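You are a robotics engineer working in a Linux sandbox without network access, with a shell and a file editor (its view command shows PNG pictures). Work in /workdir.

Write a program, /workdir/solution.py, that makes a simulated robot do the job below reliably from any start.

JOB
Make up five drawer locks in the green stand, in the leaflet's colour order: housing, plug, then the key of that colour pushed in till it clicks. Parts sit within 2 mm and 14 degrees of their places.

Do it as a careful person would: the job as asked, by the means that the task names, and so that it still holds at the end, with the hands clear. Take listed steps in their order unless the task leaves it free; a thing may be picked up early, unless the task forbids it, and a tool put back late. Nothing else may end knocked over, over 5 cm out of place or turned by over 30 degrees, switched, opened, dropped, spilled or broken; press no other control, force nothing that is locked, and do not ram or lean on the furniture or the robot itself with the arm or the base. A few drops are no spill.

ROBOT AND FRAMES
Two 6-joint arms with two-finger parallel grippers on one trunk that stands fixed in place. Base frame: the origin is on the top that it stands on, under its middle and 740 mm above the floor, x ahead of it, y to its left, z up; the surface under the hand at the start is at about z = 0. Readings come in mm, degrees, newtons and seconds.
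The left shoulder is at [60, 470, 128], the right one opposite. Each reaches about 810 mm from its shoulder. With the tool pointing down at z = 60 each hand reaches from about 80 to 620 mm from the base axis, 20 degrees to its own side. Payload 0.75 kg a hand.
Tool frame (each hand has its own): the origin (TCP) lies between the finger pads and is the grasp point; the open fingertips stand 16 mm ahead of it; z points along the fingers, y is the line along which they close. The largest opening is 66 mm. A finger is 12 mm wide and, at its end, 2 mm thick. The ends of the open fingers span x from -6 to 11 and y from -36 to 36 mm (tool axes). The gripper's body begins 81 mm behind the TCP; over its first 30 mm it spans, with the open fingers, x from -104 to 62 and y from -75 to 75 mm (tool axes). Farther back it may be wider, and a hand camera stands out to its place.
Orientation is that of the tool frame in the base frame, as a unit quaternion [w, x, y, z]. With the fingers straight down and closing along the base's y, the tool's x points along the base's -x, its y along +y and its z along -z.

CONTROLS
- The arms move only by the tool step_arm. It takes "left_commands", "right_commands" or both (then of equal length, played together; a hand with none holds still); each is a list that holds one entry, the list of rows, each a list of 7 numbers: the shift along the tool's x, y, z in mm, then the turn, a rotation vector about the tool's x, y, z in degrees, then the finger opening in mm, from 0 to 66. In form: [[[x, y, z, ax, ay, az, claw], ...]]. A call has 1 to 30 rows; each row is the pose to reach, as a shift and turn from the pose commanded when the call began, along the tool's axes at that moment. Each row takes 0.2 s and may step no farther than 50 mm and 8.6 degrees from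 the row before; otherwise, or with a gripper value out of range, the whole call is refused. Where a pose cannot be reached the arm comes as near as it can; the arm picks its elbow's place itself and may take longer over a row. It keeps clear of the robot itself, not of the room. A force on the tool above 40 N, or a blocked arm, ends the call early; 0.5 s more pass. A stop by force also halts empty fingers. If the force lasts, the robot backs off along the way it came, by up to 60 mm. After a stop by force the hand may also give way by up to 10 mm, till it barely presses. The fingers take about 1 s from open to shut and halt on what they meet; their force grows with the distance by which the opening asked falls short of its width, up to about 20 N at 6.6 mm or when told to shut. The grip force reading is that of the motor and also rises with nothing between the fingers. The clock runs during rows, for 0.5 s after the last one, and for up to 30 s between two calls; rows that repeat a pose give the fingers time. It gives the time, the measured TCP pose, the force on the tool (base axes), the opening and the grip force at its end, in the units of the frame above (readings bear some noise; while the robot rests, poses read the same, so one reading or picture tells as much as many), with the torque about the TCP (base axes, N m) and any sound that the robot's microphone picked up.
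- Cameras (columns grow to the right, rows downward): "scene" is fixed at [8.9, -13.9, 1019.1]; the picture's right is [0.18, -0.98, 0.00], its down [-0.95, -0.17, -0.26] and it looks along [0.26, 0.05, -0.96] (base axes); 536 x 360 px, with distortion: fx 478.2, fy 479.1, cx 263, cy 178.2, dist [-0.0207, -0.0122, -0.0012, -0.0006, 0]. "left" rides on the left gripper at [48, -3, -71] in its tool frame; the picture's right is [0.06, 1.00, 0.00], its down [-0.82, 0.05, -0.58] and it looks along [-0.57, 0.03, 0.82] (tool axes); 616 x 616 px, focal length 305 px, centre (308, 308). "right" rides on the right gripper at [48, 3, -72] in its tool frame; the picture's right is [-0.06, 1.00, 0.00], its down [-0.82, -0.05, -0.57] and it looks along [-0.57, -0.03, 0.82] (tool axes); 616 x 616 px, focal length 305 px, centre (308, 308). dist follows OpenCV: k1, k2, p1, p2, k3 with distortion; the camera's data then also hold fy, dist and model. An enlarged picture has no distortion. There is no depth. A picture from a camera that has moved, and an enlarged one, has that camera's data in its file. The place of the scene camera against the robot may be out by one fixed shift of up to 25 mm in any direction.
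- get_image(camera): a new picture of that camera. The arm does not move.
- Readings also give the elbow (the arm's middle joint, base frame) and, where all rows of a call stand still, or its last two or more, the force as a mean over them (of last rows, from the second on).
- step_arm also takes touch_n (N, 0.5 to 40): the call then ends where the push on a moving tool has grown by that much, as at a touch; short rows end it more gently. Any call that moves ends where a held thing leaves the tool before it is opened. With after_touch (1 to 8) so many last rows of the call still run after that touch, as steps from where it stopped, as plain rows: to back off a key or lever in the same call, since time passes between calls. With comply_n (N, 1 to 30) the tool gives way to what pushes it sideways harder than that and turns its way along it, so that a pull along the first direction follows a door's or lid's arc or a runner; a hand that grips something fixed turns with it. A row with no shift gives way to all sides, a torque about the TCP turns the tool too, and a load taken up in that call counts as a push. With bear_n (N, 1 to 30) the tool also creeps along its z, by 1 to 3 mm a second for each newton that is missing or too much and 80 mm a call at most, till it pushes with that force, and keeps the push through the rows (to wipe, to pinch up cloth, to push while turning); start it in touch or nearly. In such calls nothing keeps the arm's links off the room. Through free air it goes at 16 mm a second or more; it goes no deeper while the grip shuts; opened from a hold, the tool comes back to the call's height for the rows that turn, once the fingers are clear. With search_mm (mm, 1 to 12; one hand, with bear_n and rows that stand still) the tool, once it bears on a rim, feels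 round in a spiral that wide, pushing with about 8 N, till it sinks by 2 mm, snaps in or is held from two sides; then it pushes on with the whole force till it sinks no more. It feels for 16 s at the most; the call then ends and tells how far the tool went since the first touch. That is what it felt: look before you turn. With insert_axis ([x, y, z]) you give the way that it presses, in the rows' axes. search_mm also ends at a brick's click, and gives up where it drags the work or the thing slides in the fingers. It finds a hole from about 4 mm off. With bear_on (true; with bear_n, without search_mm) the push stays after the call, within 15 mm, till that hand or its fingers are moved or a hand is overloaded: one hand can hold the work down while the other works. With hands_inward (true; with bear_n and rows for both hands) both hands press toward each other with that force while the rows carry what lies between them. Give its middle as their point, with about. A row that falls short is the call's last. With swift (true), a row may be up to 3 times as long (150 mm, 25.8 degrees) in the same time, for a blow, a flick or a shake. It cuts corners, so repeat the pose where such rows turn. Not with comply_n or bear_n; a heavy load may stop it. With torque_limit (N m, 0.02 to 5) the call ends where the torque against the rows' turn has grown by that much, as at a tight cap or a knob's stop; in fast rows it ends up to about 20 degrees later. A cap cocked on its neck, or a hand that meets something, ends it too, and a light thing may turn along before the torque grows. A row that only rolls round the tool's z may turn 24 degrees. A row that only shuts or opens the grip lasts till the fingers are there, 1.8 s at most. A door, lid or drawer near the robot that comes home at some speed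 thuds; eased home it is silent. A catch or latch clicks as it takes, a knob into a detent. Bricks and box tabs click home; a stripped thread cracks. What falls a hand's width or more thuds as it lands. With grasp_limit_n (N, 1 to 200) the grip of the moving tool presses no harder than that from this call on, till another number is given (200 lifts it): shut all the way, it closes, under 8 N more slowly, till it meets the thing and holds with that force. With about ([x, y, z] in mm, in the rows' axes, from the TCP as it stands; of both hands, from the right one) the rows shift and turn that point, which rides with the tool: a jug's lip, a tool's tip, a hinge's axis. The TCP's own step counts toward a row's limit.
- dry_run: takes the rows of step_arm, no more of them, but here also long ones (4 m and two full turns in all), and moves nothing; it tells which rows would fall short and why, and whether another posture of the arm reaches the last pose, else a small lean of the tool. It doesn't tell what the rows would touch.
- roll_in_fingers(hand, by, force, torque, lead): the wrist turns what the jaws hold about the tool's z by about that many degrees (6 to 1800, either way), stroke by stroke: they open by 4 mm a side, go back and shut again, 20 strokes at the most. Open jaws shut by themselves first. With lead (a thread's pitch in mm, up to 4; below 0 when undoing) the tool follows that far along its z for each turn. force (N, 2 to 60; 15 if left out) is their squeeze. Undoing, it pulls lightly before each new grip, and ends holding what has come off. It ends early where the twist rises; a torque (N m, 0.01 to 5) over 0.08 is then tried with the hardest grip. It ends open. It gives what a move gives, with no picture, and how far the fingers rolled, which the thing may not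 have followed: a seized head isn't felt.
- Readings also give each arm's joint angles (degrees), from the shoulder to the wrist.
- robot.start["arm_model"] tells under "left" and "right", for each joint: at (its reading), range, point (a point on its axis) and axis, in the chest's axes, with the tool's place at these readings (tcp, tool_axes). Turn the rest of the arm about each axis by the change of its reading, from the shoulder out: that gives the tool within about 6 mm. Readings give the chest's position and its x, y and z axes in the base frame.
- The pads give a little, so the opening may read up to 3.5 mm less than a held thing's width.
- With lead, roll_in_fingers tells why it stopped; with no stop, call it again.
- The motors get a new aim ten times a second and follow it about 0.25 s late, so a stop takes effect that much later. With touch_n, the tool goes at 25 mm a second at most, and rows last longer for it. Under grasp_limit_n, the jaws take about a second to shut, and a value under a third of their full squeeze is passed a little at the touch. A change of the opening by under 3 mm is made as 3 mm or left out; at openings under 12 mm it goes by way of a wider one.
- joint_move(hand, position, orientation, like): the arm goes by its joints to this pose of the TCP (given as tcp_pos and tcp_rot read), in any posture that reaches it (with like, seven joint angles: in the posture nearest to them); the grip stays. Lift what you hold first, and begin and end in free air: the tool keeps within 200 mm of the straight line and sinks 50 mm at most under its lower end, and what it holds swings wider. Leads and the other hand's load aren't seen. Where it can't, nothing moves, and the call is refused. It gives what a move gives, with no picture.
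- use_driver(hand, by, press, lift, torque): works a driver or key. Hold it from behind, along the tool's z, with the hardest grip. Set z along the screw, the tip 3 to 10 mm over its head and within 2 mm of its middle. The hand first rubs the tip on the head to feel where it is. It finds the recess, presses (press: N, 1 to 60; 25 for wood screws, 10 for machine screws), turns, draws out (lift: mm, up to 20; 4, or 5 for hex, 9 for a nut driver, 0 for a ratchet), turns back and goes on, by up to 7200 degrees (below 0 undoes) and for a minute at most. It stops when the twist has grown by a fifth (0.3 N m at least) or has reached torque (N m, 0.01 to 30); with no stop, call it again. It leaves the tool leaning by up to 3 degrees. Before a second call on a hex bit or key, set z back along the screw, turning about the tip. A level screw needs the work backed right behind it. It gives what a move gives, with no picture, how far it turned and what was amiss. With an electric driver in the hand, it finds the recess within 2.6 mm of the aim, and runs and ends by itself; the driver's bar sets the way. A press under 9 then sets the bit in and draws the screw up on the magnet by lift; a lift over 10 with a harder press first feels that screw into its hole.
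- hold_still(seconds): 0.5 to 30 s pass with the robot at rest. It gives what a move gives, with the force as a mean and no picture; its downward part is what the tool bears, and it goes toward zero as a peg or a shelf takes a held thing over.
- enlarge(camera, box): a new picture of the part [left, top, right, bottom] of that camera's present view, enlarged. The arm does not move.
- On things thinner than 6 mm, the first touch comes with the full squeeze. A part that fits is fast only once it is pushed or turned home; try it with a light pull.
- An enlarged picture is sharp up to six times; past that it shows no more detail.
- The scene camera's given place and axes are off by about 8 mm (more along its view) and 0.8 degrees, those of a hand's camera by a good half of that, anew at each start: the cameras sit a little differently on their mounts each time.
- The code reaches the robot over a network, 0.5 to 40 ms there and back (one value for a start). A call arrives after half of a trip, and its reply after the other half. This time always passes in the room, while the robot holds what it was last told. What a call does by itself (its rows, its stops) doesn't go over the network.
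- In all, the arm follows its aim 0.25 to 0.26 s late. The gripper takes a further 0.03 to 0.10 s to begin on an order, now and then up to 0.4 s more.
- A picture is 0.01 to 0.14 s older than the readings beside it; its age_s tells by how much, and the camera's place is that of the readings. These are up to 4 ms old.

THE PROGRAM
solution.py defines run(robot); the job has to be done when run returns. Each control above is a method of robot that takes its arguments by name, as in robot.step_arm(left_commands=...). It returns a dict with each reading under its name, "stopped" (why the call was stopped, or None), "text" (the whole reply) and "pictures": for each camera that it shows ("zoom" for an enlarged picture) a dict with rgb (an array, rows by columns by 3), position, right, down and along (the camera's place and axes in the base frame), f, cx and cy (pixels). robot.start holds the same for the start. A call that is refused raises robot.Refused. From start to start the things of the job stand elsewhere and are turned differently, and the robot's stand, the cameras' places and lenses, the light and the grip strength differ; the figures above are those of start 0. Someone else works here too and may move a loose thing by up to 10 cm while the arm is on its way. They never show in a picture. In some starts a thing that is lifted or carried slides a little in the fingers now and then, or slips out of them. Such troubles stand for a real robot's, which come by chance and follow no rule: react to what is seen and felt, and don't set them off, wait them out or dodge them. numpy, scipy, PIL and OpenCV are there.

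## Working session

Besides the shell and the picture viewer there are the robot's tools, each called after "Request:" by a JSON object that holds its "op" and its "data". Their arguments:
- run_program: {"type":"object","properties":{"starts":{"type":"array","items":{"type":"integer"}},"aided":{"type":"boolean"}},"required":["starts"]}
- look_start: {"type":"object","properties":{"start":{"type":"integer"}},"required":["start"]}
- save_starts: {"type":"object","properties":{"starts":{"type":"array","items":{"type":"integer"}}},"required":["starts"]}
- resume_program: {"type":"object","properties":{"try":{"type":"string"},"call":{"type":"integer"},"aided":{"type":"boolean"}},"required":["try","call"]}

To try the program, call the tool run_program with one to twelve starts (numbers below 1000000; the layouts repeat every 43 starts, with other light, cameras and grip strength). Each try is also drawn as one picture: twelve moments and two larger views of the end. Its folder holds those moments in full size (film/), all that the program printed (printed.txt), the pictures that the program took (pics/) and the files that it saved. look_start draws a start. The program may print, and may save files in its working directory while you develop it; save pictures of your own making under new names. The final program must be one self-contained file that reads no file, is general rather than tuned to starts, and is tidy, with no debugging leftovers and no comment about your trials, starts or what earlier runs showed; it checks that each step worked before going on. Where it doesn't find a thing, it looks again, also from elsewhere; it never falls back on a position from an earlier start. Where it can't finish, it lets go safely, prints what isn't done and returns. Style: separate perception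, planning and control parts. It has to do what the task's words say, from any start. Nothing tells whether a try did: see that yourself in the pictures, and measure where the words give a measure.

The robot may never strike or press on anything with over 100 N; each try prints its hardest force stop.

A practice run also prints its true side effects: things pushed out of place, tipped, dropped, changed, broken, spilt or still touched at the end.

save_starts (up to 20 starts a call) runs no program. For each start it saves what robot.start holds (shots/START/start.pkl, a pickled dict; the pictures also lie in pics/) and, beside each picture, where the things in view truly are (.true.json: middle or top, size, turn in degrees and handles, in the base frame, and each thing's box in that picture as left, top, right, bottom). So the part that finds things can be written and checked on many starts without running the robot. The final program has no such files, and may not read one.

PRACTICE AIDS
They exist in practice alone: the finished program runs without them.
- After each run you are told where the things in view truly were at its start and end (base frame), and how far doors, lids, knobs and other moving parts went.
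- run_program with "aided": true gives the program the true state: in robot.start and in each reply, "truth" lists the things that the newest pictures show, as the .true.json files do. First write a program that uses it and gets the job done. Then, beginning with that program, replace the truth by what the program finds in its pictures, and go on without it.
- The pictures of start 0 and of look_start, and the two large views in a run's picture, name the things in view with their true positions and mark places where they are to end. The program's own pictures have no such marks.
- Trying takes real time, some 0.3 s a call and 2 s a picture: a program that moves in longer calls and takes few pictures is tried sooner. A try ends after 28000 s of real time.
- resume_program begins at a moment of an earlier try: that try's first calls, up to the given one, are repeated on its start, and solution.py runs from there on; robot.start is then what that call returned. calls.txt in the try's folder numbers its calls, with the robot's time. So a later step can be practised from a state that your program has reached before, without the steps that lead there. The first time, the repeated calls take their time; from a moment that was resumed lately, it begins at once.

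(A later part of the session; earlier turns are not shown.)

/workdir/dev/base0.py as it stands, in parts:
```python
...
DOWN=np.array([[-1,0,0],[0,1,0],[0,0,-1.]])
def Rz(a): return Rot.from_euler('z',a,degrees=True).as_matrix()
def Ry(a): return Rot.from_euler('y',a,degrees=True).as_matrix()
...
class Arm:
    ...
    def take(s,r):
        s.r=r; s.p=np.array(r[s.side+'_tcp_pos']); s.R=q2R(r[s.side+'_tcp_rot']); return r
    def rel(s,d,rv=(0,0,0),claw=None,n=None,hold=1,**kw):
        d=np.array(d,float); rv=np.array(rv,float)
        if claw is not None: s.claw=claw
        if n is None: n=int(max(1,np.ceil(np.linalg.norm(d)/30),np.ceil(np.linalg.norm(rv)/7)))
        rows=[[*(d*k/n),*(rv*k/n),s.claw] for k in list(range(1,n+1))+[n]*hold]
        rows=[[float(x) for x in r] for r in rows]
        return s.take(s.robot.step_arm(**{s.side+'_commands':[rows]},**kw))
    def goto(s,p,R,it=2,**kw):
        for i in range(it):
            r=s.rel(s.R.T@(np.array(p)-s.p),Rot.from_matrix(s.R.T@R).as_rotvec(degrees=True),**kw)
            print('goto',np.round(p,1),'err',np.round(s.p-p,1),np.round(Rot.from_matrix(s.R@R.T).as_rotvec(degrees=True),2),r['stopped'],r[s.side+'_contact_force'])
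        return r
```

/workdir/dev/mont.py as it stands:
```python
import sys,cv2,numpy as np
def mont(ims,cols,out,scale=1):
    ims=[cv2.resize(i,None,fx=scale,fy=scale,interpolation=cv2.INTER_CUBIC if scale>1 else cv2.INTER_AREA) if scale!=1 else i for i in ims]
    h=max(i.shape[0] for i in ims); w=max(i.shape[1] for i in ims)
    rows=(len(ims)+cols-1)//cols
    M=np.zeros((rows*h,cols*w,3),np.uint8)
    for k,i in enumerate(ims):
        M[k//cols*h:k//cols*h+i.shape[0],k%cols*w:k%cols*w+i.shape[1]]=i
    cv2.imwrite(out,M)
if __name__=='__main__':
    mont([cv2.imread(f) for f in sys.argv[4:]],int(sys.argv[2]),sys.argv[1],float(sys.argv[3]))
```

Request:
{"op": "run_program", "data": {"starts": [0], "aided": true}}

```text
start 0: the program ran to its end; ended at 19 s after 23 calls; force stops 0; side effects: none; picture: runs/005_start0/film.png
truly, at the start (base frame, mm): drawer lock housing middle [330.0, 357.0, 12.0], turned 151.0 degrees; green-capped plug middle [205.0, 242.0, 17.0], turned -175.0 degrees; drawer lock housing middle [198.0, 320.0, 12.0], turned -170.0 degrees; blue-capped plug middle [414.0, -18.0, 17.0], turned -106.0 degrees; drawer lock housing middle [376.0, -60.0, 12.0], turned -88.0 degrees; white-capped plug middle [436.0, -111.0, 17.0], turned 31.0 degrees; drawer lock housing middle [249.0, -1.0, 12.0], turned -19.0 degrees; red-capped plug middle [213.0, 4.0, 17.0], turned -97.0 degrees; drawer lock housing middle [449.0, 51.0, 12.0], turned 14.0 degrees; yellow-capped plug middle [239.0, 264.0, 17.0], turned -106.0 degrees; green key middle [326.0, -330.0, 31.0], turned -83.0 degrees; blue key middle [339.0, -437.0, 31.0], turned -83.0 degrees; white key middle [330.0, -366.0, 31.0], turned -83.0 degrees; red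 key middle [321.0, -295.0, 31.0], turned -83.0 degrees; yellow key middle [335.0, -402.0, 31.0], turned -83.0 degrees; shell board middle [285.0, 210.0, 6.0], turned -90.0 degrees
truly, at the end (base frame, mm): drawer lock housing middle [330.0, 357.0, 12.0], turned 151.0 degrees; green-capped plug middle [205.0, 242.0, 17.0], turned -175.0 degrees; drawer lock housing middle [198.0, 320.0, 12.0], turned -170.0 degrees; blue-capped plug middle [414.0, -18.0, 17.0], turned -106.0 degrees; drawer lock housing middle [376.0, -60.0, 12.0], turned -88.0 degrees; white-capped plug middle [436.0, -111.0, 17.0], turned 31.0 degrees; drawer lock housing middle [249.0, -1.0, 12.0], turned -19.0 degrees; red-capped plug middle [213.0, 4.0, 17.0], turned -97.0 degrees; drawer lock housing middle [449.0, 51.0, 12.0], turned 14.0 degrees; yellow-capped plug middle [239.0, 264.0, 17.0], turned -106.0 degrees; green key middle [326.0, -330.0, 31.0], turned -83.0 degrees; blue key middle [339.0, -437.0, 31.0], turned -83.0 degrees; white key middle [330.0, -366.0, 31.0], turned -83.0 degrees; red key middle [321.0, -295.0, 31.0], turned -83.0 degrees; yellow key middle [335.0, -402.0, 31.0], turned -83.0 degrees; key holder middle [330.0, -366.0, 16.0], turned -83.0 degrees
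: 0.1
right_joint angles: [32.5, -7.8, 0.0, 104.5, 0.4, 83.5, 32.5]
right_elbow: [74.9, -460.0, 433.1]
right joints allow a turn about the tool's z of: [140.0, -200.0]
chest position: [0.0, 0.0, 128.1]
chest axes: [[1.0, 0.0, 0.0], [0.0, 1.0, 0.0], [0.0, 0.0, 1.0]] dict_keys(['stopped', 'text', 'time_s', 'left_tcp_pos', 'left_tcp_rot', 'left_contact_force', 'left_moment', 'left_grip_width', 'left_finger_force', 'left_joint angles', 'left_elbow', 'right_tcp_pos', 'right_tcp_rot', 'right_contact_force', 'right_moment', 'right_grip_width', 'right_finger_force', 'right_joint angles', 'right_elbow', "right joints allow a turn about the tool's z of", 'chest position', 'chest axes', 'truth', 'pictures']) dict_keys([])
2.31 times; it has an f, cx and cy of its own dict_keys(['stopped', 'text', '2.31 times; it has an f, cx and cy of its own', 'truth', 'pictures']) {'position': array([   8.9,  -13.9, 1019.1]), 'right': array([ 0.1794, -0.9838,  0.    ]), 'down': array([-0.9486, -0.173 , -0.2649]), 'along': array([ 0.2606,  0.0475, -0.9643]), 'f': 1105.4, 'cx': 29.9, 'cy': 430.4, 'age_s': 0.053, 'rgb': (357, 536, 3)}
goto [420  50 200] err [-0.9  2.  -1.4] [0.11 0.34 0.03] None [-4.3, 7.3, -1.0]
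goto [420  50 200] err [ 0.8 -0.6  1. ] [-0.11 -0.13 -0.03] None [-4.4, 7.8, -2.9]
goto [330 -20 140] err [ 0.8 -0.7  0.8] [ 0.34 -0.8   0.  ] None [-5.8, 11.5, -3.8]
goto [330 -20 140] err [-0.9 -1.6  1.5] [0.   0.11 0.  ] None [-4.2, 5.8, -2.6]
goto [249   0  60] err [  0.   -1.2 -10.5] [ 1.03  0.57 -0.23] None [4.8, -10.2, -0.9]
goto [249   0  60] err [-0.2  0.6 -0.2] [-0.34 -0.11  0.23] None [4.4, -9.6, 0.5]
3.85 times; it has an f, cx and cy of its own dict_keys(['stopped', 'text', '3.85 times; it has an f, cx and cy of its own', 'truth', 'pictures']) {'position': array([201.5,  -2. , 131.4]), 'right': array([-0.0648,  0.9978, -0.0056]), 'down': array([0.8154, 0.0561, 0.5762]), 'along': array([ 0.5753,  0.0328, -0.8172]), 'f': 1175.5, 'cx': 300.3, 'cy': 685.3, 'age_s': 0.045, 'rgb': (616, 616, 3)}
goto [239 264 120] err [2.6 0.9 4.8] [-1.15 -0.34 -0.11] None [4.1, -4.2, 0.1]
goto [239 264 120] err [0.2 0.7 3.5] [-0.92 -0.11 -0.11] None [1.3, -0.7, 2.1]
goto [239 264  60] err [-1.   0.5  0.6] [0.   0.   0.23] None [0.2, -1.8, 2.9]
goto [239 264  60] err [ 0.   0.8 -1.3] [ 0.46 -0.11  0.23] None [-0.1, 1.0, 1.8]
goto [ 330 -366  100] err [0.8 0.1 6.4] [ 0.46 -0.92  0.23] None [0.3, 0.6, 2.9]
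goto [ 330 -366  100] err [0.8 0.2 0.2] [ 0.11 -0.11  0.  ] None [0.7, -0.1, 3.7]
```

```bash
cd /workdir; ls runs/005_start0 runs/005_start0/pics; cat runs/005_start0/calls.txt | cut -c1-200| head -12; sed -n 2,30p runs/005_start0/printed.txt | cut -c1-300
```

```text
runs/005_start0:
calls.txt
film
film.png
pics
printed.txt
solution.py

runs/005_start0/pics:
000_left.json
000_left.png
000_right.json
000_right.png
000_scene.json
000_scene.png
003_zoom.json
003_zoom.png
007_left.json
007_left.png
010_left.json
010_left.png
014_left.json
014_left.png
015_zoom.json
015_zoom.png
021_left.json
021_left.png
022_zoom.json
022_zoom.png
025_right.json
025_right.png
026_zoom.json
026_zoom.png
1 2.0 s step_arm
2 2.9 s step_arm
3 2.9 s enlarge
4 4.7 s step_arm
5 5.6 s step_arm
6 5.6 s get_image
7 7.3 s step_arm
8 8.2 s step_arm
9 8.3 s get_image
10 9.8 s step_arm
11 10.7 s step_arm
12 10.7 s get_image
goto [ 325 -300  200] err [-0.2  1.4 -1.7] [0.11 0.34 0.  ] None [4.0, 4.6, 2.1]
goto [ 325 -300  200] err [ 0.6  0.4 -1.4] [ 0.23  0.34 -0.11] None [3.3, 2.6, 0.1]
time_s: 2.9
left_tcp_pos: [325.7, 133.5, 225.9]
left_tcp_rot: [-0.006, 0.003, 1.0, 0.006]
left_contact_force: [-0.5, 0.4, -0.9]
left_moment: [-0.11, -0.05, -0.01]
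left_grip_width: 66.0
left_finger_force: 0.1
left_joint angles: [51.6, 14.5, 0.0, 71.2, 0.1, 95.2, 51.3]
left_elbow: [141.9, 366.1, 404.2]
right_tcp_pos: [325.6, -299.6, 198.6]
right_tcp_rot: [-0.003, 0.001, 1.0, 0.002]
right_contact_force: [3.3, 2.6, 0.1]
right_moment: [0.03, 0.09, -0.02]
right_grip_width: 66.0
right_finger_force: 0.1
right_joint angles: [32.5, -7.8, 0.0, 104.5, 0.4, 83.5, 32.5]
right_elbow: [74.9, -460.0, 433.1]
right joints allow a turn about the tool's z of: [140.0, -200.0]
chest position: [0.0, 0.0, 128.1]
chest axes: [[1.0, 0.0, 0.0], [0.0, 1.0, 0.0], [0.0, 0.0, 1.0]] dict_keys(['stopped', 'text', 'time_s', 'left_tcp_pos', 'left_tcp_rot', 'left_contact_force', 'left_moment', 'left_grip_width', 'left_finger_force', 'left_joint angles', 'left_elbow', 'right_tcp_pos', 'right_tcp_rot', 'right_contact_for
2.31 times; it has an f, cx and cy of its own dict_keys(['stopped', 'text', '2.31 times; it has an f, cx and cy of its own', 'truth', 'pictures']) {'position': array([   8.9,  -13.9, 1019.1]), 'right': array([ 0.1794, -0.9838,  0.    ]), 'down': array([-0.9486, -0.173 , -0.2649]), 'along': array([ 0
goto [420  50 200] err [-0.9  2.  -1.4] [0.11 0.34 0.03] None [-4.3, 7.3, -1.0]
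goto [420  50 200] err [ 0.8 -0.6  1. ] [-0.11 -0.13 -0.03] None [-4.4, 7.8, -2.9]
goto [330 -20 140] err [ 0.8 -0.7  0.8] [ 0.34 -0.8   0.  ] None [-5.8, 11.5, -3.8]
goto [330 -20 140] err [-0.9 -1.6  1.5] [0.   0.11 0.  ] None [-4.2, 5.8, -2.6]
goto [249   0  60] err [  0.   -1.2 -10.5] [ 1.03  0.57 -0.23] None [4.8, -10.2, -0.9]
goto [249   0  60] err [-0.2  0.6 -0.2] [-0.34 -0.11  0.23] None [4.4, -9.6, 0.5]
```

```bash
cd /workdir; P=runs/005_start0/pics; python3 dev/mont.py view/m1.png 3 1 $P/007_left.png $P/010_left.png $P/014_left.png $P/015_zoom.png $P/022_zoom.png $P/026_zoom.png; cat $P/014_left.json
```

```text
{"position": [201.5, -2.0, 131.4], "right": [-0.0648, 0.9978, -0.0055], "down": [0.8154, 0.0561, 0.5762], "along": [0.5753, 0.0328, -0.8172], "f": 305.3, "cx": 308.0, "cy": 308.0, "age_s": 0.038}
```

View /workdir/view/m1.png

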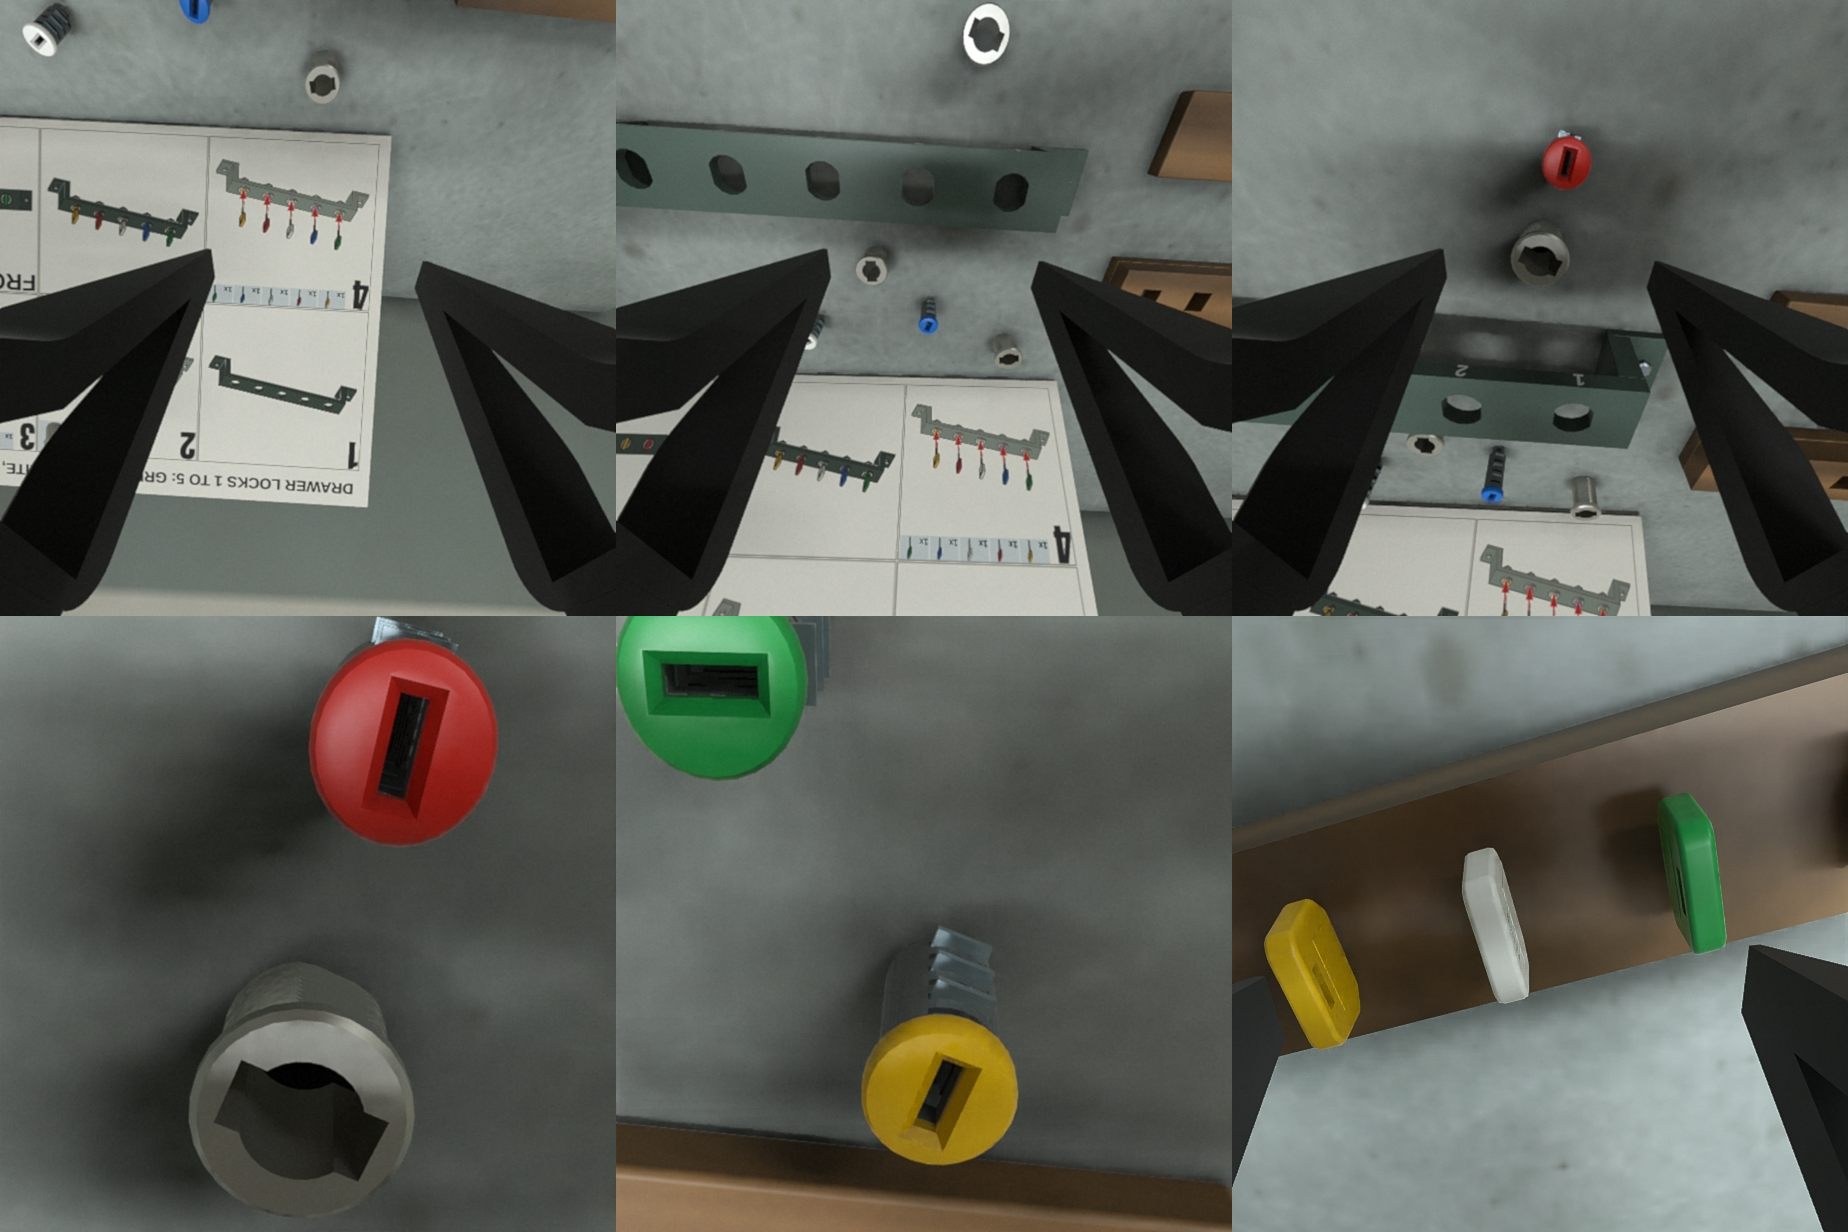

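```bash
cd /workdir; cat dev/base0.py > solution.py; cat >> solution.py <<'E'
def zoom(robot,cam,pic,P,mm):
    d=np.array(P)-pic['position']; z=d@pic['along']; u=pic['cx']+pic['f']*(d@pic['right'])/z; v=pic['cy']+pic['f']*(d@pic['down'])/z
    h=pic['f']*mm/z/2
    return robot.enlarge(camera=cam,box=[int(u-h),int(v-h),int(u+h),int(v+h)])
def run(robot):
    L=Arm(robot,'left'); R=Arm(robot,'right')
    R.goto([325,-400,200],DOWN)
    L.goto([400,-60,260],Ry(-20)@DOWN)
    L.rel([0,0,0])
    robot.get_image(camera='left')
    robot.enlarge(camera='left',box=[208,100,408,300])
    robot.enlarge(camera='left',box=[208,250,408,450])
    L.goto([300,400,260],DOWN)
    robot.get_image(camera='scene')
    robot.enlarge(camera='scene',box=[250,0,370,80])
    robot.enlarge(camera='scene',box=[360,0,480,80])
    robot.enlarge(camera='scene',box=[250,40,370,120])
    robot.enlarge(camera='scene',box=[360,50,480,130])
    # side views
    L.goto([150,320,100],DOWN)
    L.goto([130,290,35],DOWN)
    p=robot.get_image(camera='left')['pictures']['left']
    zoom(robot,'left',p,[198,320,12],50)
    zoom(robot,'left',p,[205,242,17],55)
    zoom(robot,'left',p,[239,264,17],55)
    L.goto([130,290,100],DOWN)
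    L.goto([300,30,120],DOWN)
    p=robot.get_image(camera='left')['pictures']['left']
    zoom(robot,'left',p,[300,20,40],70)
    zoom(robot,'left',p,[300,70,40],100)
    # key
    R.goto([321,-295,120],Rz(7)@DOWN)
    R.goto([321,-295,62],Rz(7)@DOWN)
    p=robot.get_image(camera='right')['pictures']['right']
    zoom(robot,'right',p,[321,-295,45],55)
    r=R.rel([0,0,0],claw=20,hold=3)
    robot.get_image(camera='right')
E
```

```text
(no output)
```

Request:
{"op": "run_program", "data": {"starts": [0], "aided": true}}

```text
start 0: the program ran to its end; ended at 29 s after 38 calls; force stops 0; side effects: none; picture: runs/006_start0/film.png
truly, at the start (base frame, mm): drawer lock housing middle [330.0, 357.0, 12.0], turned 151.0 degrees; green-capped plug middle [205.0, 242.0, 17.0], turned -175.0 degrees; drawer lock housing middle [198.0, 320.0, 12.0], turned -170.0 degrees; blue-capped plug middle [414.0, -18.0, 17.0], turned -106.0 degrees; drawer lock housing middle [376.0, -60.0, 12.0], turned -88.0 degrees; white-capped plug middle [436.0, -111.0, 17.0], turned 31.0 degrees; drawer lock housing middle [249.0, -1.0, 12.0], turned -19.0 degrees; red-capped plug middle [213.0, 4.0, 17.0], turned -97.0 degrees; drawer lock housing middle [449.0, 51.0, 12.0], turned 14.0 degrees; yellow-capped plug middle [239.0, 264.0, 17.0], turned -106.0 degrees; green key middle [326.0, -330.0, 31.0], turned -83.0 degrees; blue key middle [339.0, -437.0, 31.0], turned -83.0 degrees; white key middle [330.0, -366.0, 31.0], turned -83.0 degrees; red key middle [321.0, -295.0, 31.0], turned -83.0 degrees; yellow key middle [335.0, -402.0, 31.0], turned -83.0 degrees; shell board middle [285.0, 210.0, 6.0], turned -90.0 degrees
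truly, at the end (base frame, mm): drawer lock housing middle [330.0, 357.0, 12.0], turned 151.0 degrees; green-capped plug middle [205.0, 242.0, 17.0], turned -175.0 degrees; drawer lock housing middle [198.0, 320.0, 12.0], turned -170.0 degrees; blue-capped plug middle [414.0, -18.0, 17.0], turned -106.0 degrees; drawer lock housing middle [376.0, -60.0, 12.0], turned -88.0 degrees; white-capped plug middle [436.0, -111.0, 17.0], turned 31.0 degrees; drawer lock housing middle [249.0, -1.0, 12.0], turned -19.0 degrees; red-capped plug middle [213.0, 4.0, 17.0], turned -97.0 degrees; drawer lock housing middle [449.0, 51.0, 12.0], turned 14.0 degrees; yellow-capped plug middle [239.0, 264.0, 17.0], turned -106.0 degrees; green key middle [326.0, -331.0, 31.0], turned -83.0 degrees; white key middle [330.0, -366.0, 31.0], turned -83.0 degrees; red key middle [321.0, -295.0, 31.0], turned -83.0 degrees; yellow key middle [335.0, -402.0, 31.0], turned -83.0 degrees; key holder middle [330.0, -366.0, 16.0], turned -83.0 degrees; shell board middle [285.0, 210.0, 6.0], turned -90.0 degrees
goto [ 325 -400  200] err [-1.   0.7 -0.1] [ 0.46  0.34 -0.11] None [4.2, 2.6, 2.3]
goto [ 325 -400  200] err [ 0.8  0.1 -0.1] [0.57 0.   0.  ] None [3.3, 0.8, 1.8]
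goto [400 -60 260] err [-33.9  87.8 -13.6] [ 0.04  9.33 -0.23] None [-2.3, 4.5, -1.6]
goto [400 -60 260] err [-33.3  87.9 -15. ] [ 0.25  9.33 -0.07] None [-1.3, 3.6, -0.2]
goto [300 400 260] err [ 0.1 -0.2 -3.9] [-0.34  0.    0.23] None [4.7, -1.1, 2.1]
goto [300 400 260] err [-2.6  1.1 -2.5] [-0.34  0.8  -0.34] None [-1.0, -0.4, -4.3]
goto [150 320 100] err [4.5 0.7 3.4] [-0.11 -1.26  0.34] None [0.6, -0.6, 2.1]
goto [150 320 100] err [ 1.8 -0.1  0.3] [-0.11 -0.34  0.11] None [0.5, 0.2, 3.2]
goto [130 290  35] err [-0.7 -0.4  0. ] [ 0.34  0.   -0.34] None [0.4, -0.2, 3.0]
goto [130 290  35] err [-0.7 -0.3 -0.2] [ 0.34  0.   -0.23] None [0.4, -1.7, 2.4]
goto [130 290 100] err [-1.6  4.7 -4.5] [0.57 0.34 0.  ] None [-0.1, -0.3, -3.6]
goto [130 290 100] err [0.1 1.4 0. ] [0.   0.11 0.11] None [0.0, 0.8, -2.5]
goto [300  30 120] err [ 0.5 -1.4  5.4] [-0.46 -0.11  0.11] None [-4.1, 9.3, -1.4]
goto [300  30 120] err [ 0.9 -2.   3.5] [-0.23  0.    0.11] None [0.2, -0.2, 2.0]
goto [ 321 -295  120] err [ 0.  -1.4  1.3] [-0.07 -0.69  0.22] None [0.5, 0.9, 2.6]
goto [ 321 -295  120] err [-1.1 -1.6 -3.5] [-0.71  0.42  0.11] None [-3.5, -2.6, -2.2]
goto [ 321 -295   62] err [3.1 2.5 5.4] [ 0.25 -0.33 -0.46] None [0.6, 0.5, 3.4]
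goto [ 321 -295   62] err [1.7 3.4 1.8] [ 0.51 -0.77  0.57] None [2.8, 4.6, 8.3]
```

```bash
cd /workdir; P=runs/006_start0/pics; ls $P/*.png | tr '\n' ' '; F=($(ls $P/*.png | tail -n +4)); python3 dev/mont.py view/m1.png 2 1.3 ${F[@]:4:4}; python3 dev/mont.py view/m2.png 3 0.9 ${F[@]:9:3} ${F[@]:13:2} ${F[@]:17:1}
```

```text
runs/006_start0/pics/000_left.png runs/006_start0/pics/000_right.png runs/006_start0/pics/000_scene.png runs/006_start0/pics/007_left.png runs/006_start0/pics/008_zoom.png runs/006_start0/pics/009_zoom.png runs/006_start0/pics/013_scene.png runs/006_start0/pics/014_zoom.png runs/006_start0/pics/015_zoom.png runs/006_start0/pics/016_zoom.png runs/006_start0/pics/017_zoom.png runs/006_start0/pics/023_left.png runs/006_start0/pics/024_zoom.png runs/006_start0/pics/025_zoom.png runs/006_start0/pics/026_zoom.png runs/006_start0/pics/032_left.png runs/006_start0/pics/033_zoom.png runs/006_start0/pics/034_zoom.png runs/006_start0/pics/040_right.png runs/006_start0/pics/041_zoom.png runs/006_start0/pics/043_right.png 
```

View /workdir/view/m1.png

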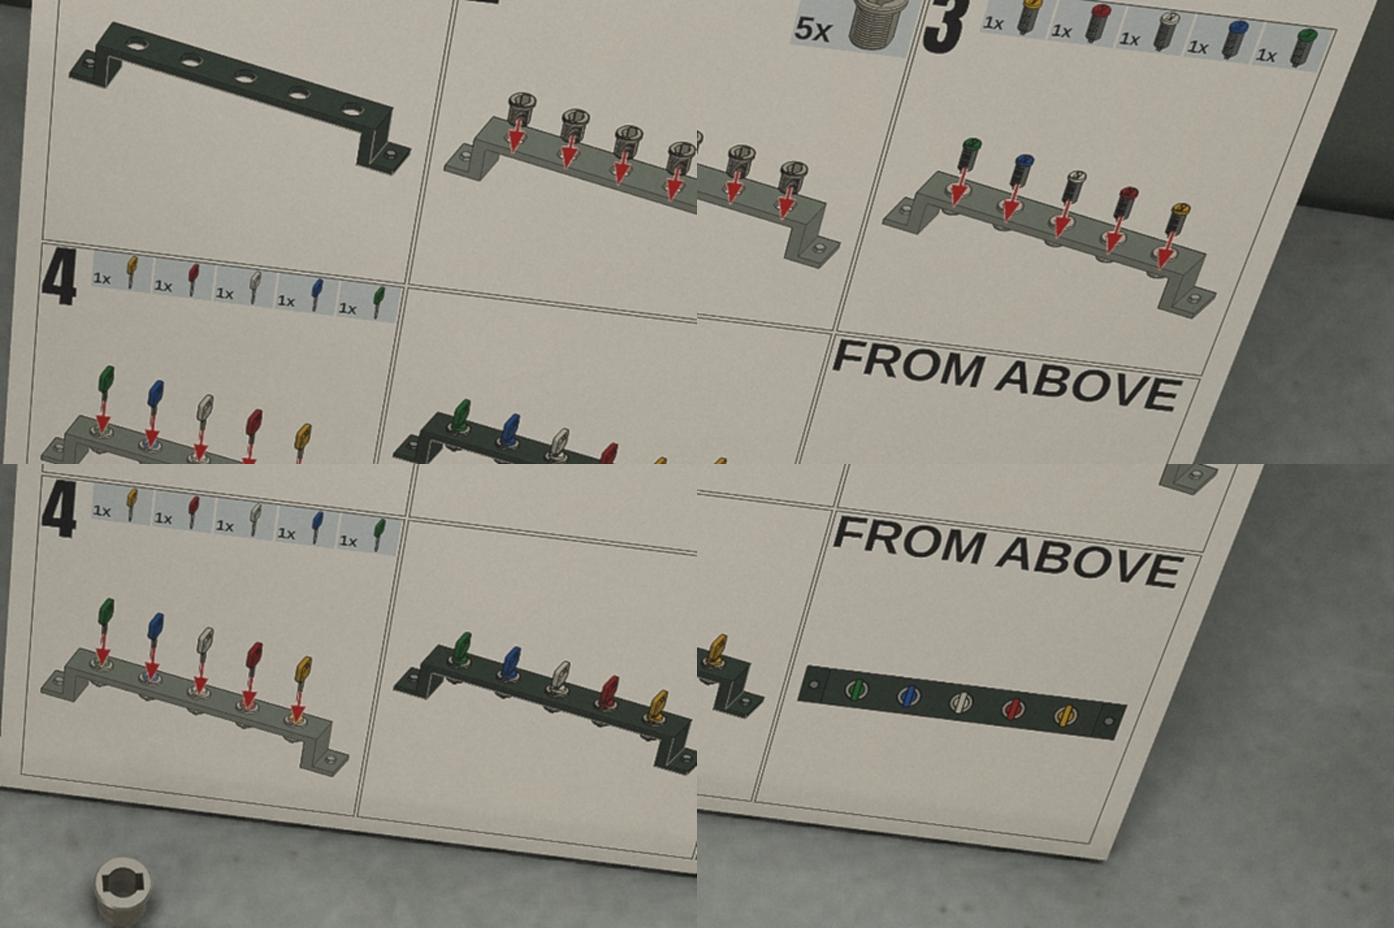

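View /workdir/view/m2.png

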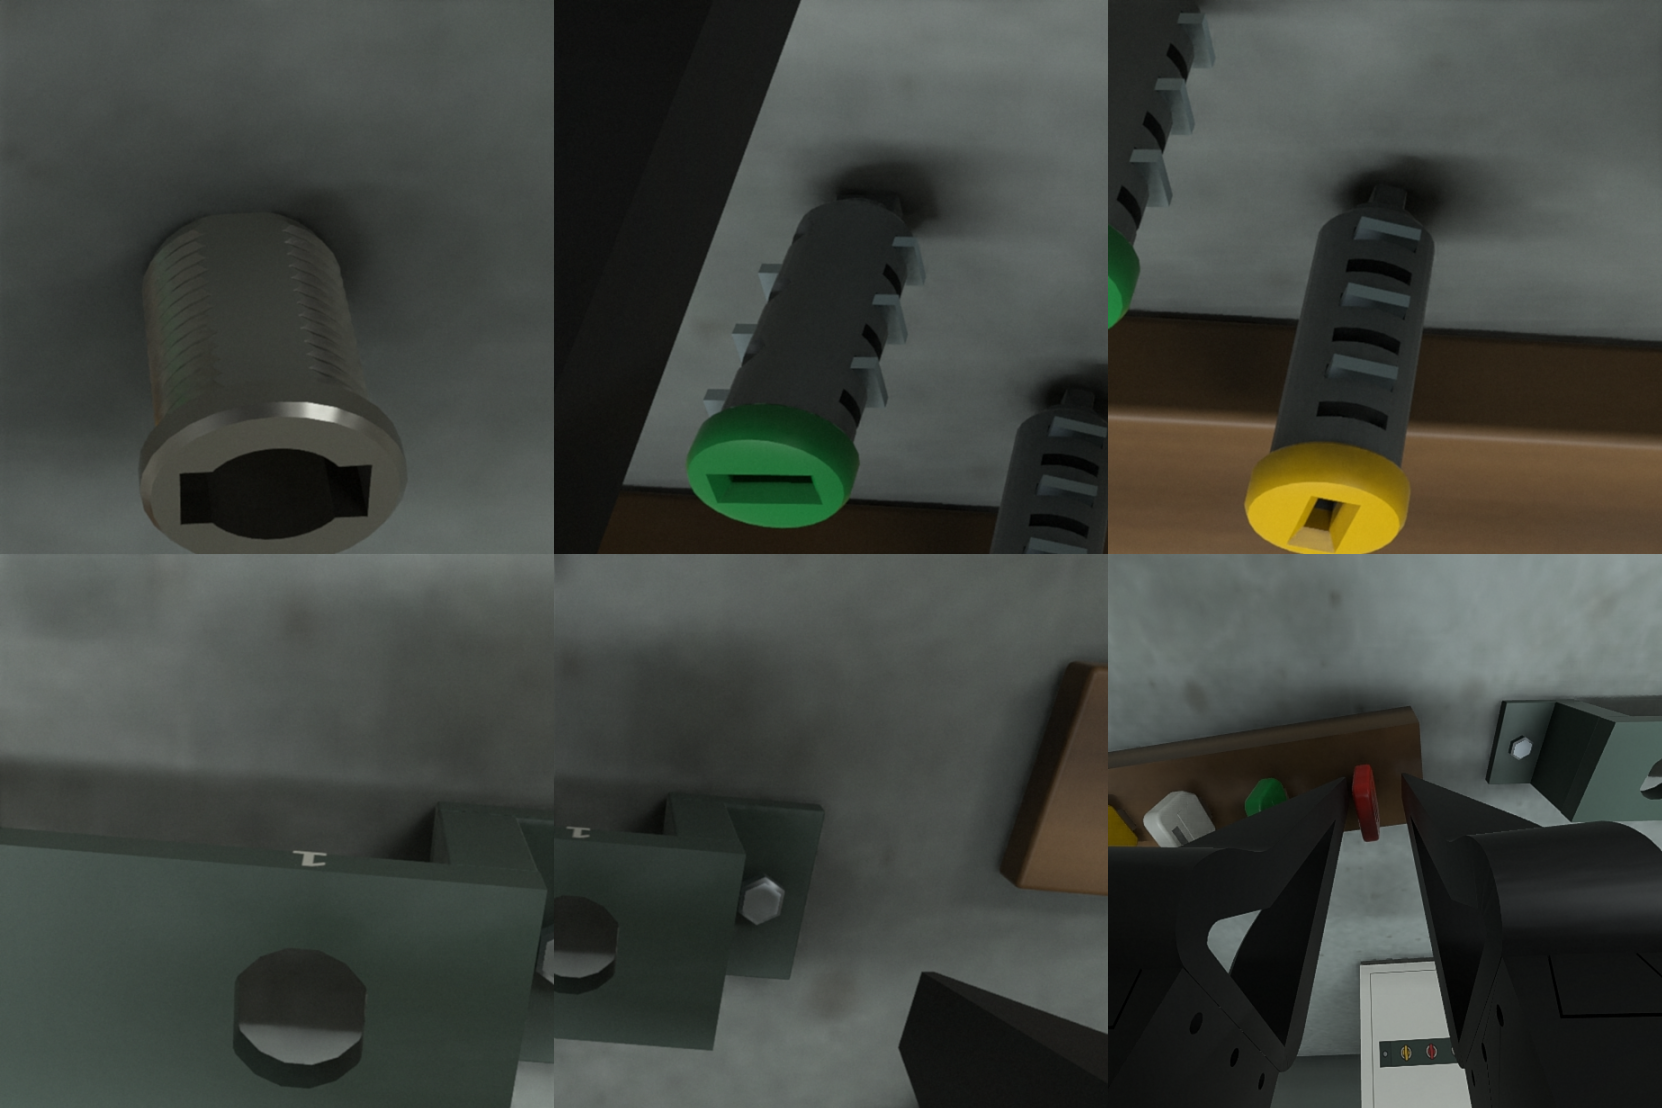

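```bash
cd /workdir; df -h . | tail -1; grep -h -o '{"name": "\(leaflet\|plug holder\|key holder\)"[^}]*}' shots/*/pics/*.true.json | cut -c1-170 | sort -u | awk '{k=$2 $3; if(c[k]++<4 || /leaflet/ && n++<8) print}' | head -24
cat > dev/logwrap.py <<'E'

class _Logged:
    def __init__(s, robot):
        s._r = robot; s.start = robot.start; s.Refused = robot.Refused; s.log = []
        s._add('start', {}, robot.start)
    def _add(s, name, kw, r):
        o = {k: v for k, v in r.items() if k != 'pictures'}
        o['pictures'] = {c: {k: v for k, v in p.items() if k != 'rgb'} for c, p in r.get('pictures', {}).items()}
        s.log.append((name, kw, o))
    def note(s, **kw):
        s.log.append(('note', kw, {'pictures': {}}))
    def __getattr__(s, name):
        f = getattr(s._r, name)
        def call(**kw):
            try:
                r = f(**kw)
            except s.Refused as e:
                s.log.append((name, kw, {'refused': str(e), 'pictures': {}})); raise
            s._add(name, kw, r); return r
        return call
_run = run
def run(robot):
    import pickle
    r = _Logged(robot)
    try:
        _run(r)
    finally:
        pickle.dump(r.log, open('log.pkl', 'wb'))
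E
cat > dev/lg.py <<'E'
import pickle,glob,cv2,os,numpy as np
def load(d):
    log=pickle.load(open(d+'/log.pkl','rb'))
    files=sorted(glob.glob(d+'/pics/*.png'),key=lambda f:(int(os.path.basename(f).split('_')[0]),f))
    i=0
    for n,kw,r in log:
        for c in sorted(r['pictures']):
            if i<len(files) and files[i].endswith(c+'.png'):
                r['pictures'][c]['file']=files[i]
            i+=1
    return log
def rgb(p):
    p=dict(p); p['rgb']=cv2.imread(p['file'])[:,:,::-1].copy(); return p
E
cat dev/base0.py > solution.py; cat >> solution.py <<'E'
def run(robot):
    L=Arm(robot,'left'); R=Arm(robot,'right')
    np.set_printoptions(suppress=True,precision=2)
    R.goto([325,-400,200],DOWN)
    L.goto([310,10,90],DOWN,claw=24)
    def show(tag): print(tag,L.p,np.array(L.r['left_joint angles']),L.r['left_contact_force'])
    robot.get_image(camera='left')
    for ax in range(3):
        for sg,n in ((1,6),(-1,12),(1,6)):
            for k in range(n):
                d=np.zeros(3); d[ax]=sg*1.5
                L.rel(d); show((ax,sg))
            robot.get_image(camera='left')
    def dither(d,A,n,dirs):
        rows=[]
        for k in range(n):
            a=A*(1-k/n)*(-1)**k
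            rows.append([float(x) for x in (*(np.array(d)+a*np.array(dirs[0])),*(a*np.array(dirs[1])),L.claw)])
        rows+=[[*map(float,d),0,0,0,L.claw]]*2
        L.take(robot.step_arm(left_commands=[rows]))
    for d in ([0,0,0],[1,0,0],[1,0,0],[-2,0,0],[0,1,0],[0,1,0],[0,-2,0],[0,0,1],[0,0,-1]):
        dither(d,10,10,([1,0.3,0.6],[0,0,0])); show(('dith',d))
    robot.get_image(camera='left')
    r=L.take(robot.hold_still(seconds=3)); show('hold')
    print(robot.dry_run(left_commands=[[[0,-300,0,0,0,0,24]]])['text'])
    r=robot.dry_run(left_commands=[[[0,30,0,0,0,0,24],[250,30,0,0,0,0,24],[300,0,0,0,0,0,24]]]); print(r)
    r=robot.dry_run(left_commands=[[[0,30,0,0,0,0,24]]]); print(r)
E
cat dev/logwrap.py >> solution.py
```

```text
/dev/vda        252G  1.6G   80G   2% /
{"name": "key holder", "centre": [271.0, -209.0, 16.0], "size": [190.0, 44.0, 32.0], "yaw": -116.0, "tilt": 0, "foot_top_z": [0.0, 32.0], "box": [0, 137, 207, 253]}
{"name": "key holder", "centre": [271.0, -209.0, 16.0], "size": [190.0, 44.0, 32.0], "yaw": -116.0, "tilt": 0, "foot_top_z": [0.0, 32.0], "box": [338, 179, 409, 227]}
{"name": "key holder", "centre": [271.0, -209.0, 16.0], "size": [190.0, 44.0, 32.0], "yaw": -116.0, "tilt": 0, "foot_top_z": [0.0, 32.0]}
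{"name": "key holder", "centre": [294.0, -366.0, 16.0], "size": [190.0, 44.0, 32.0], "yaw": -52.0, "tilt": 0, "foot_top_z": [0.0, 32.0], "box": [390, 102, 457, 168]}
{"name": "leaflet", "centre": [477.0, -81.0, 133.0], "size": [420.0, 193.0, 265.0], "yaw": -86.0, "tilt": 0, "foot_top_z": [0.0, 265.0], "box": [0, 231, 262, 529]}
{"name": "leaflet", "centre": [477.0, -81.0, 133.0], "size": [420.0, 193.0, 265.0], "yaw": -86.0, "tilt": 0, "foot_top_z": [0.0, 265.0], "box": [258, 45, 416, 148]}
{"name": "leaflet", "centre": [477.0, -81.0, 133.0], "size": [420.0, 193.0, 265.0], "yaw": -86.0, "tilt": 0, "foot_top_z": [0.0, 265.0], "box": [32, 271, 561, 616]}
{"name": "leaflet", "centre": [492.0, -76.0, 133.0], "size": [420.0, 193.0, 265.0], "yaw": -90.0, "tilt": 0, "foot_top_z": [0.0, 265.0], "box": [0, 244, 269, 536]}
{"name": "leaflet", "centre": [492.0, -76.0, 133.0], "size": [420.0, 193.0, 265.0], "yaw": -90.0, "tilt": 0, "foot_top_z": [0.0, 265.0], "box": [236, -8, 471, 120]}
{"name": "leaflet", "centre": [492.0, -76.0, 133.0], "size": [420.0, 193.0, 265.0], "yaw": -90.0, "tilt": 0, "foot_top_z": [0.0, 265.0], "box": [91, 219, 616, 616]}
{"name": "leaflet", "centre": [494.0, -52.0, 133.0], "size": [420.0, 193.0, 265.0], "yaw": -94.0, "tilt": 0, "foot_top_z": [0.0, 265.0], "box": [0, 128, 197, 509]}
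{"name": "leaflet", "centre": [494.0, -52.0, 133.0], "size": [420.0, 193.0, 265.0], "yaw": -94.0, "tilt": 0, "foot_top_z": [0.0, 265.0], "box": [55, 231, 616, 616]}
{"name": "leaflet", "centre": [494.0, -52.0, 133.0], "size": [420.0, 193.0, 265.0], "yaw": -94.0, "tilt": 0, "foot_top_z": [0.0, 265.0], "box": [98, -8, 321, 127]}
{"name": "leaflet", "centre": [501.0, -142.0, 133.0], "size": [420.0, 193.0, 265.0], "yaw": -90.0, "tilt": 0, "foot_top_z": [0.0, 265.0], "box": [0, 199, 121, 444]}
{"name": "leaflet", "centre": [501.0, -142.0, 133.0], "size": [420.0, 193.0, 265.0], "yaw": -90.0, "tilt": 0, "foot_top_z": [0.0, 265.0], "box": [0, 266, 460, 616]}
{"name": "leaflet", "centre": [501.0, -142.0, 133.0], "size": [420.0, 193.0, 265.0], "yaw": -90.0, "tilt": 0, "foot_top_z": [0.0, 265.0], "box": [358, 41, 540, 260]}
{"name": "plug holder", "centre": [285.0, 210.0, 12.0], "size": [190.0, 44.0, 24.0], "yaw": -90.0, "tilt": 0, "foot_top_z": [0.0, 24.0], "box": [156, 218, 210, 274]}
{"name": "plug holder", "centre": [285.0, 210.0, 12.0], "size": [190.0, 44.0, 24.0], "yaw": -90.0, "tilt": 0, "foot_top_z": [0.0, 24.0], "box": [229, 85, 438, 147]}
{"name": "plug holder", "centre": [285.0, 210.0, 12.0], "size": [190.0, 44.0, 24.0], "yaw": -90.0, "tilt": 0, "foot_top_z": [0.0, 24.0], "box": [514, 119, 616, 177]}
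{"name": "plug holder", "centre": [335.0, 260.0, 12.0], "size": [190.0, 44.0, 24.0], "yaw": -90.0, "tilt": 0, "foot_top_z": [0.0, 24.0], "box": [123, 131, 188, 155]}
```

Request:
{"op": "run_program", "data": {"starts": [0]}}

```text
start 0: the program ran to its end; ended at 103 s after 100 calls; force stops 0; side effects: none; picture: runs/007_start0/film.png
truly, at the start (base frame, mm): drawer lock housing middle [330.0, 357.0, 12.0], turned 151.0 degrees; green-capped plug middle [205.0, 242.0, 17.0], turned -175.0 degrees; drawer lock housing middle [198.0, 320.0, 12.0], turned -170.0 degrees; blue-capped plug middle [414.0, -18.0, 17.0], turned -106.0 degrees; drawer lock housing middle [376.0, -60.0, 12.0], turned -88.0 degrees; white-capped plug middle [436.0, -111.0, 17.0], turned 31.0 degrees; drawer lock housing middle [249.0, -1.0, 12.0], turned -19.0 degrees; red-capped plug middle [213.0, 4.0, 17.0], turned -97.0 degrees; drawer lock housing middle [449.0, 51.0, 12.0], turned 14.0 degrees; yellow-capped plug middle [239.0, 264.0, 17.0], turned -106.0 degrees; green key middle [326.0, -330.0, 31.0], turned -83.0 degrees; blue key middle [339.0, -437.0, 31.0], turned -83.0 degrees; white key middle [330.0, -366.0, 31.0], turned -83.0 degrees; red key middle [321.0, -295.0, 31.0], turned -83.0 degrees; yellow key middle [335.0, -402.0, 31.0], turned -83.0 degrees; shell board middle [285.0, 210.0, 6.0], turned -90.0 degrees
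truly, at the end (base frame, mm): drawer lock housing middle [330.0, 357.0, 12.0], turned 151.0 degrees; green-capped plug middle [205.0, 242.0, 17.0], turned -175.0 degrees; drawer lock housing middle [198.0, 320.0, 12.0], turned -170.0 degrees; blue-capped plug middle [414.0, -18.0, 17.0], turned -106.0 degrees; white-capped plug middle [436.0, -111.0, 17.0], turned 31.0 degrees; drawer lock housing middle [249.0, -1.0, 12.0], turned -19.0 degrees; red-capped plug middle [213.0, 4.0, 17.0], turned -97.0 degrees; drawer lock housing middle [449.0, 51.0, 12.0], turned 14.0 degrees; yellow-capped plug middle [239.0, 264.0, 17.0], turned -106.0 degrees; green key middle [326.0, -330.0, 31.0], turned -83.0 degrees; blue key middle [339.0, -437.0, 31.0], turned -83.0 degrees; white key middle [330.0, -366.0, 31.0], turned -83.0 degrees; red key middle [321.0, -295.0, 31.0], turned -83.0 degrees; yellow key middle [335.0, -402.0, 31.0], turned -83.0 degrees; key holder middle [330.0, -366.0, 16.0], turned -83.0 degrees; shell board middle [285.0, 210.0, 6.0], turned -90.0 degrees
  62.3  0.  80.8 61.7] [-1.2, 1.4, -3.1]
(2, -1) [310.8  10.2  82.1] [61.4 37.4  0.  62.   0.  81.1 61.7] [0.0, -1.2, -3.4]
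(2, -1) [310.6  10.6  82.5] [61.4 37.3  0.  61.9  0.  81.3 61.7] [-0.9, -0.3, -3.3]
(2, -1) [310.5  10.7  82.9] [61.4 37.3  0.  61.9  0.  81.5 61.7] [1.3, 0.0, -3.3]
(2, -1) [310.4  11.1  83.4] [61.4 37.3  0.  61.9  0.  81.6 61.7] [0.7, -0.4, -3.4]
(2, -1) [310.6  10.9  85.4] [61.4 37.2  0.  61.5  0.  82.  61.7] [0.2, 0.6, -3.6]
(2, 1) [310.8  10.5  86.4] [61.4 37.2  0.  61.4  0.  82.  61.7] [-0.2, 2.0, -3.1]
(2, 1) [311.1  10.   86.7] [61.4 37.2  0.  61.4  0.  81.8 61.7] [2.2, -3.0, -1.0]
(2, 1) [311.2   9.7  87. ] [61.4 37.2  0.  61.4  0.  81.8 61.7] [1.6, -3.6, -0.1]
(2, 1) [311.6   8.9  86.8] [61.4 37.1  0.  61.4  0.  81.4 61.7] [4.5, -7.9, 1.0]
(2, 1) [311.6   8.8  86.5] [61.4 37.1  0.  61.5  0.  81.3 61.7] [2.2, -5.3, -0.4]
(2, 1) [311.8   8.4  85.6] [61.4 37.1  0.  61.7  0.  80.9 61.7] [4.9, -7.8, 1.0]
('dith', [0, 0, 0]) [312.1   8.9  85.6] [61.3 37.   0.  61.9  0.  80.8 61.6] [2.3, -6.2, 0.1]
('dith', [1, 0, 0]) [310.5   9.7  84.2] [61.4 36.8  0.  62.5  0.  80.5 61.7] [0.7, -2.3, -0.5]
('dith', [1, 0, 0]) [310.5  10.5  85. ] [61.4 36.6  0.  62.7  0.  80.5 61.7] [0.2, 1.1, -1.4]
('dith', [-2, 0, 0]) [311.6   7.6  90.6] [61.4 36.6  0.  61.6  0.  81.1 61.7] [0.3, -0.3, 1.6]
('dith', [0, 1, 0]) [312.2  10.2  86.6] [61.2 36.6  0.  62.3  0.  80.6 61.5] [-2.0, 4.2, -2.4]
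('dith', [0, 1, 0]) [312.   11.8  84.6] [61.2 36.6  0.  62.9  0.  80.5 61.5] [0.1, 0.7, -1.4]
('dith', [0, -2, 0]) [311.9  10.5  87.2] [61.3 36.6  0.  62.4  0.  80.7 61.5] [-1.5, 4.0, -1.8]
('dith', [0, 0, 1]) [312.2   8.1  89.1] [61.4 36.6  0.  61.9  0.1 80.7 61.7] [-1.8, 3.9, -0.2]
('dith', [0, 0, -1]) [311.9   9.1  88.5] [61.3 36.6  0.  62.   0.  80.9 61.6] [-1.8, 1.6, -0.1]
hold [312.1   9.   88.7] [61.3 36.6  0.  62.   0.1 80.9 61.6] [-0.6, 0.7, -0.4]
left hand would fall short: row 1 (row 1: the arm is stretched; short by 234.0 mm and 0.0 degrees; no clear posture reaches the last pose from here)
{'stopped': None, 'text': "left hand would fall short: row 3 (row 3: the arm would meet the robot's body; short by 38.0 mm and 0.0 degrees; no clear posture reaches the last pose from here)", 'left hand would fall short': "row 3 (row 3: the arm would meet the robot's body; short by 38.0 mm and 0.0 degrees; no clear posture reaches the last pose from here)", 'pictures': {}}
{'stopped': None, 'text': 'every row is in reach', 'every row is in reach': '', 'pictures': {}}
```

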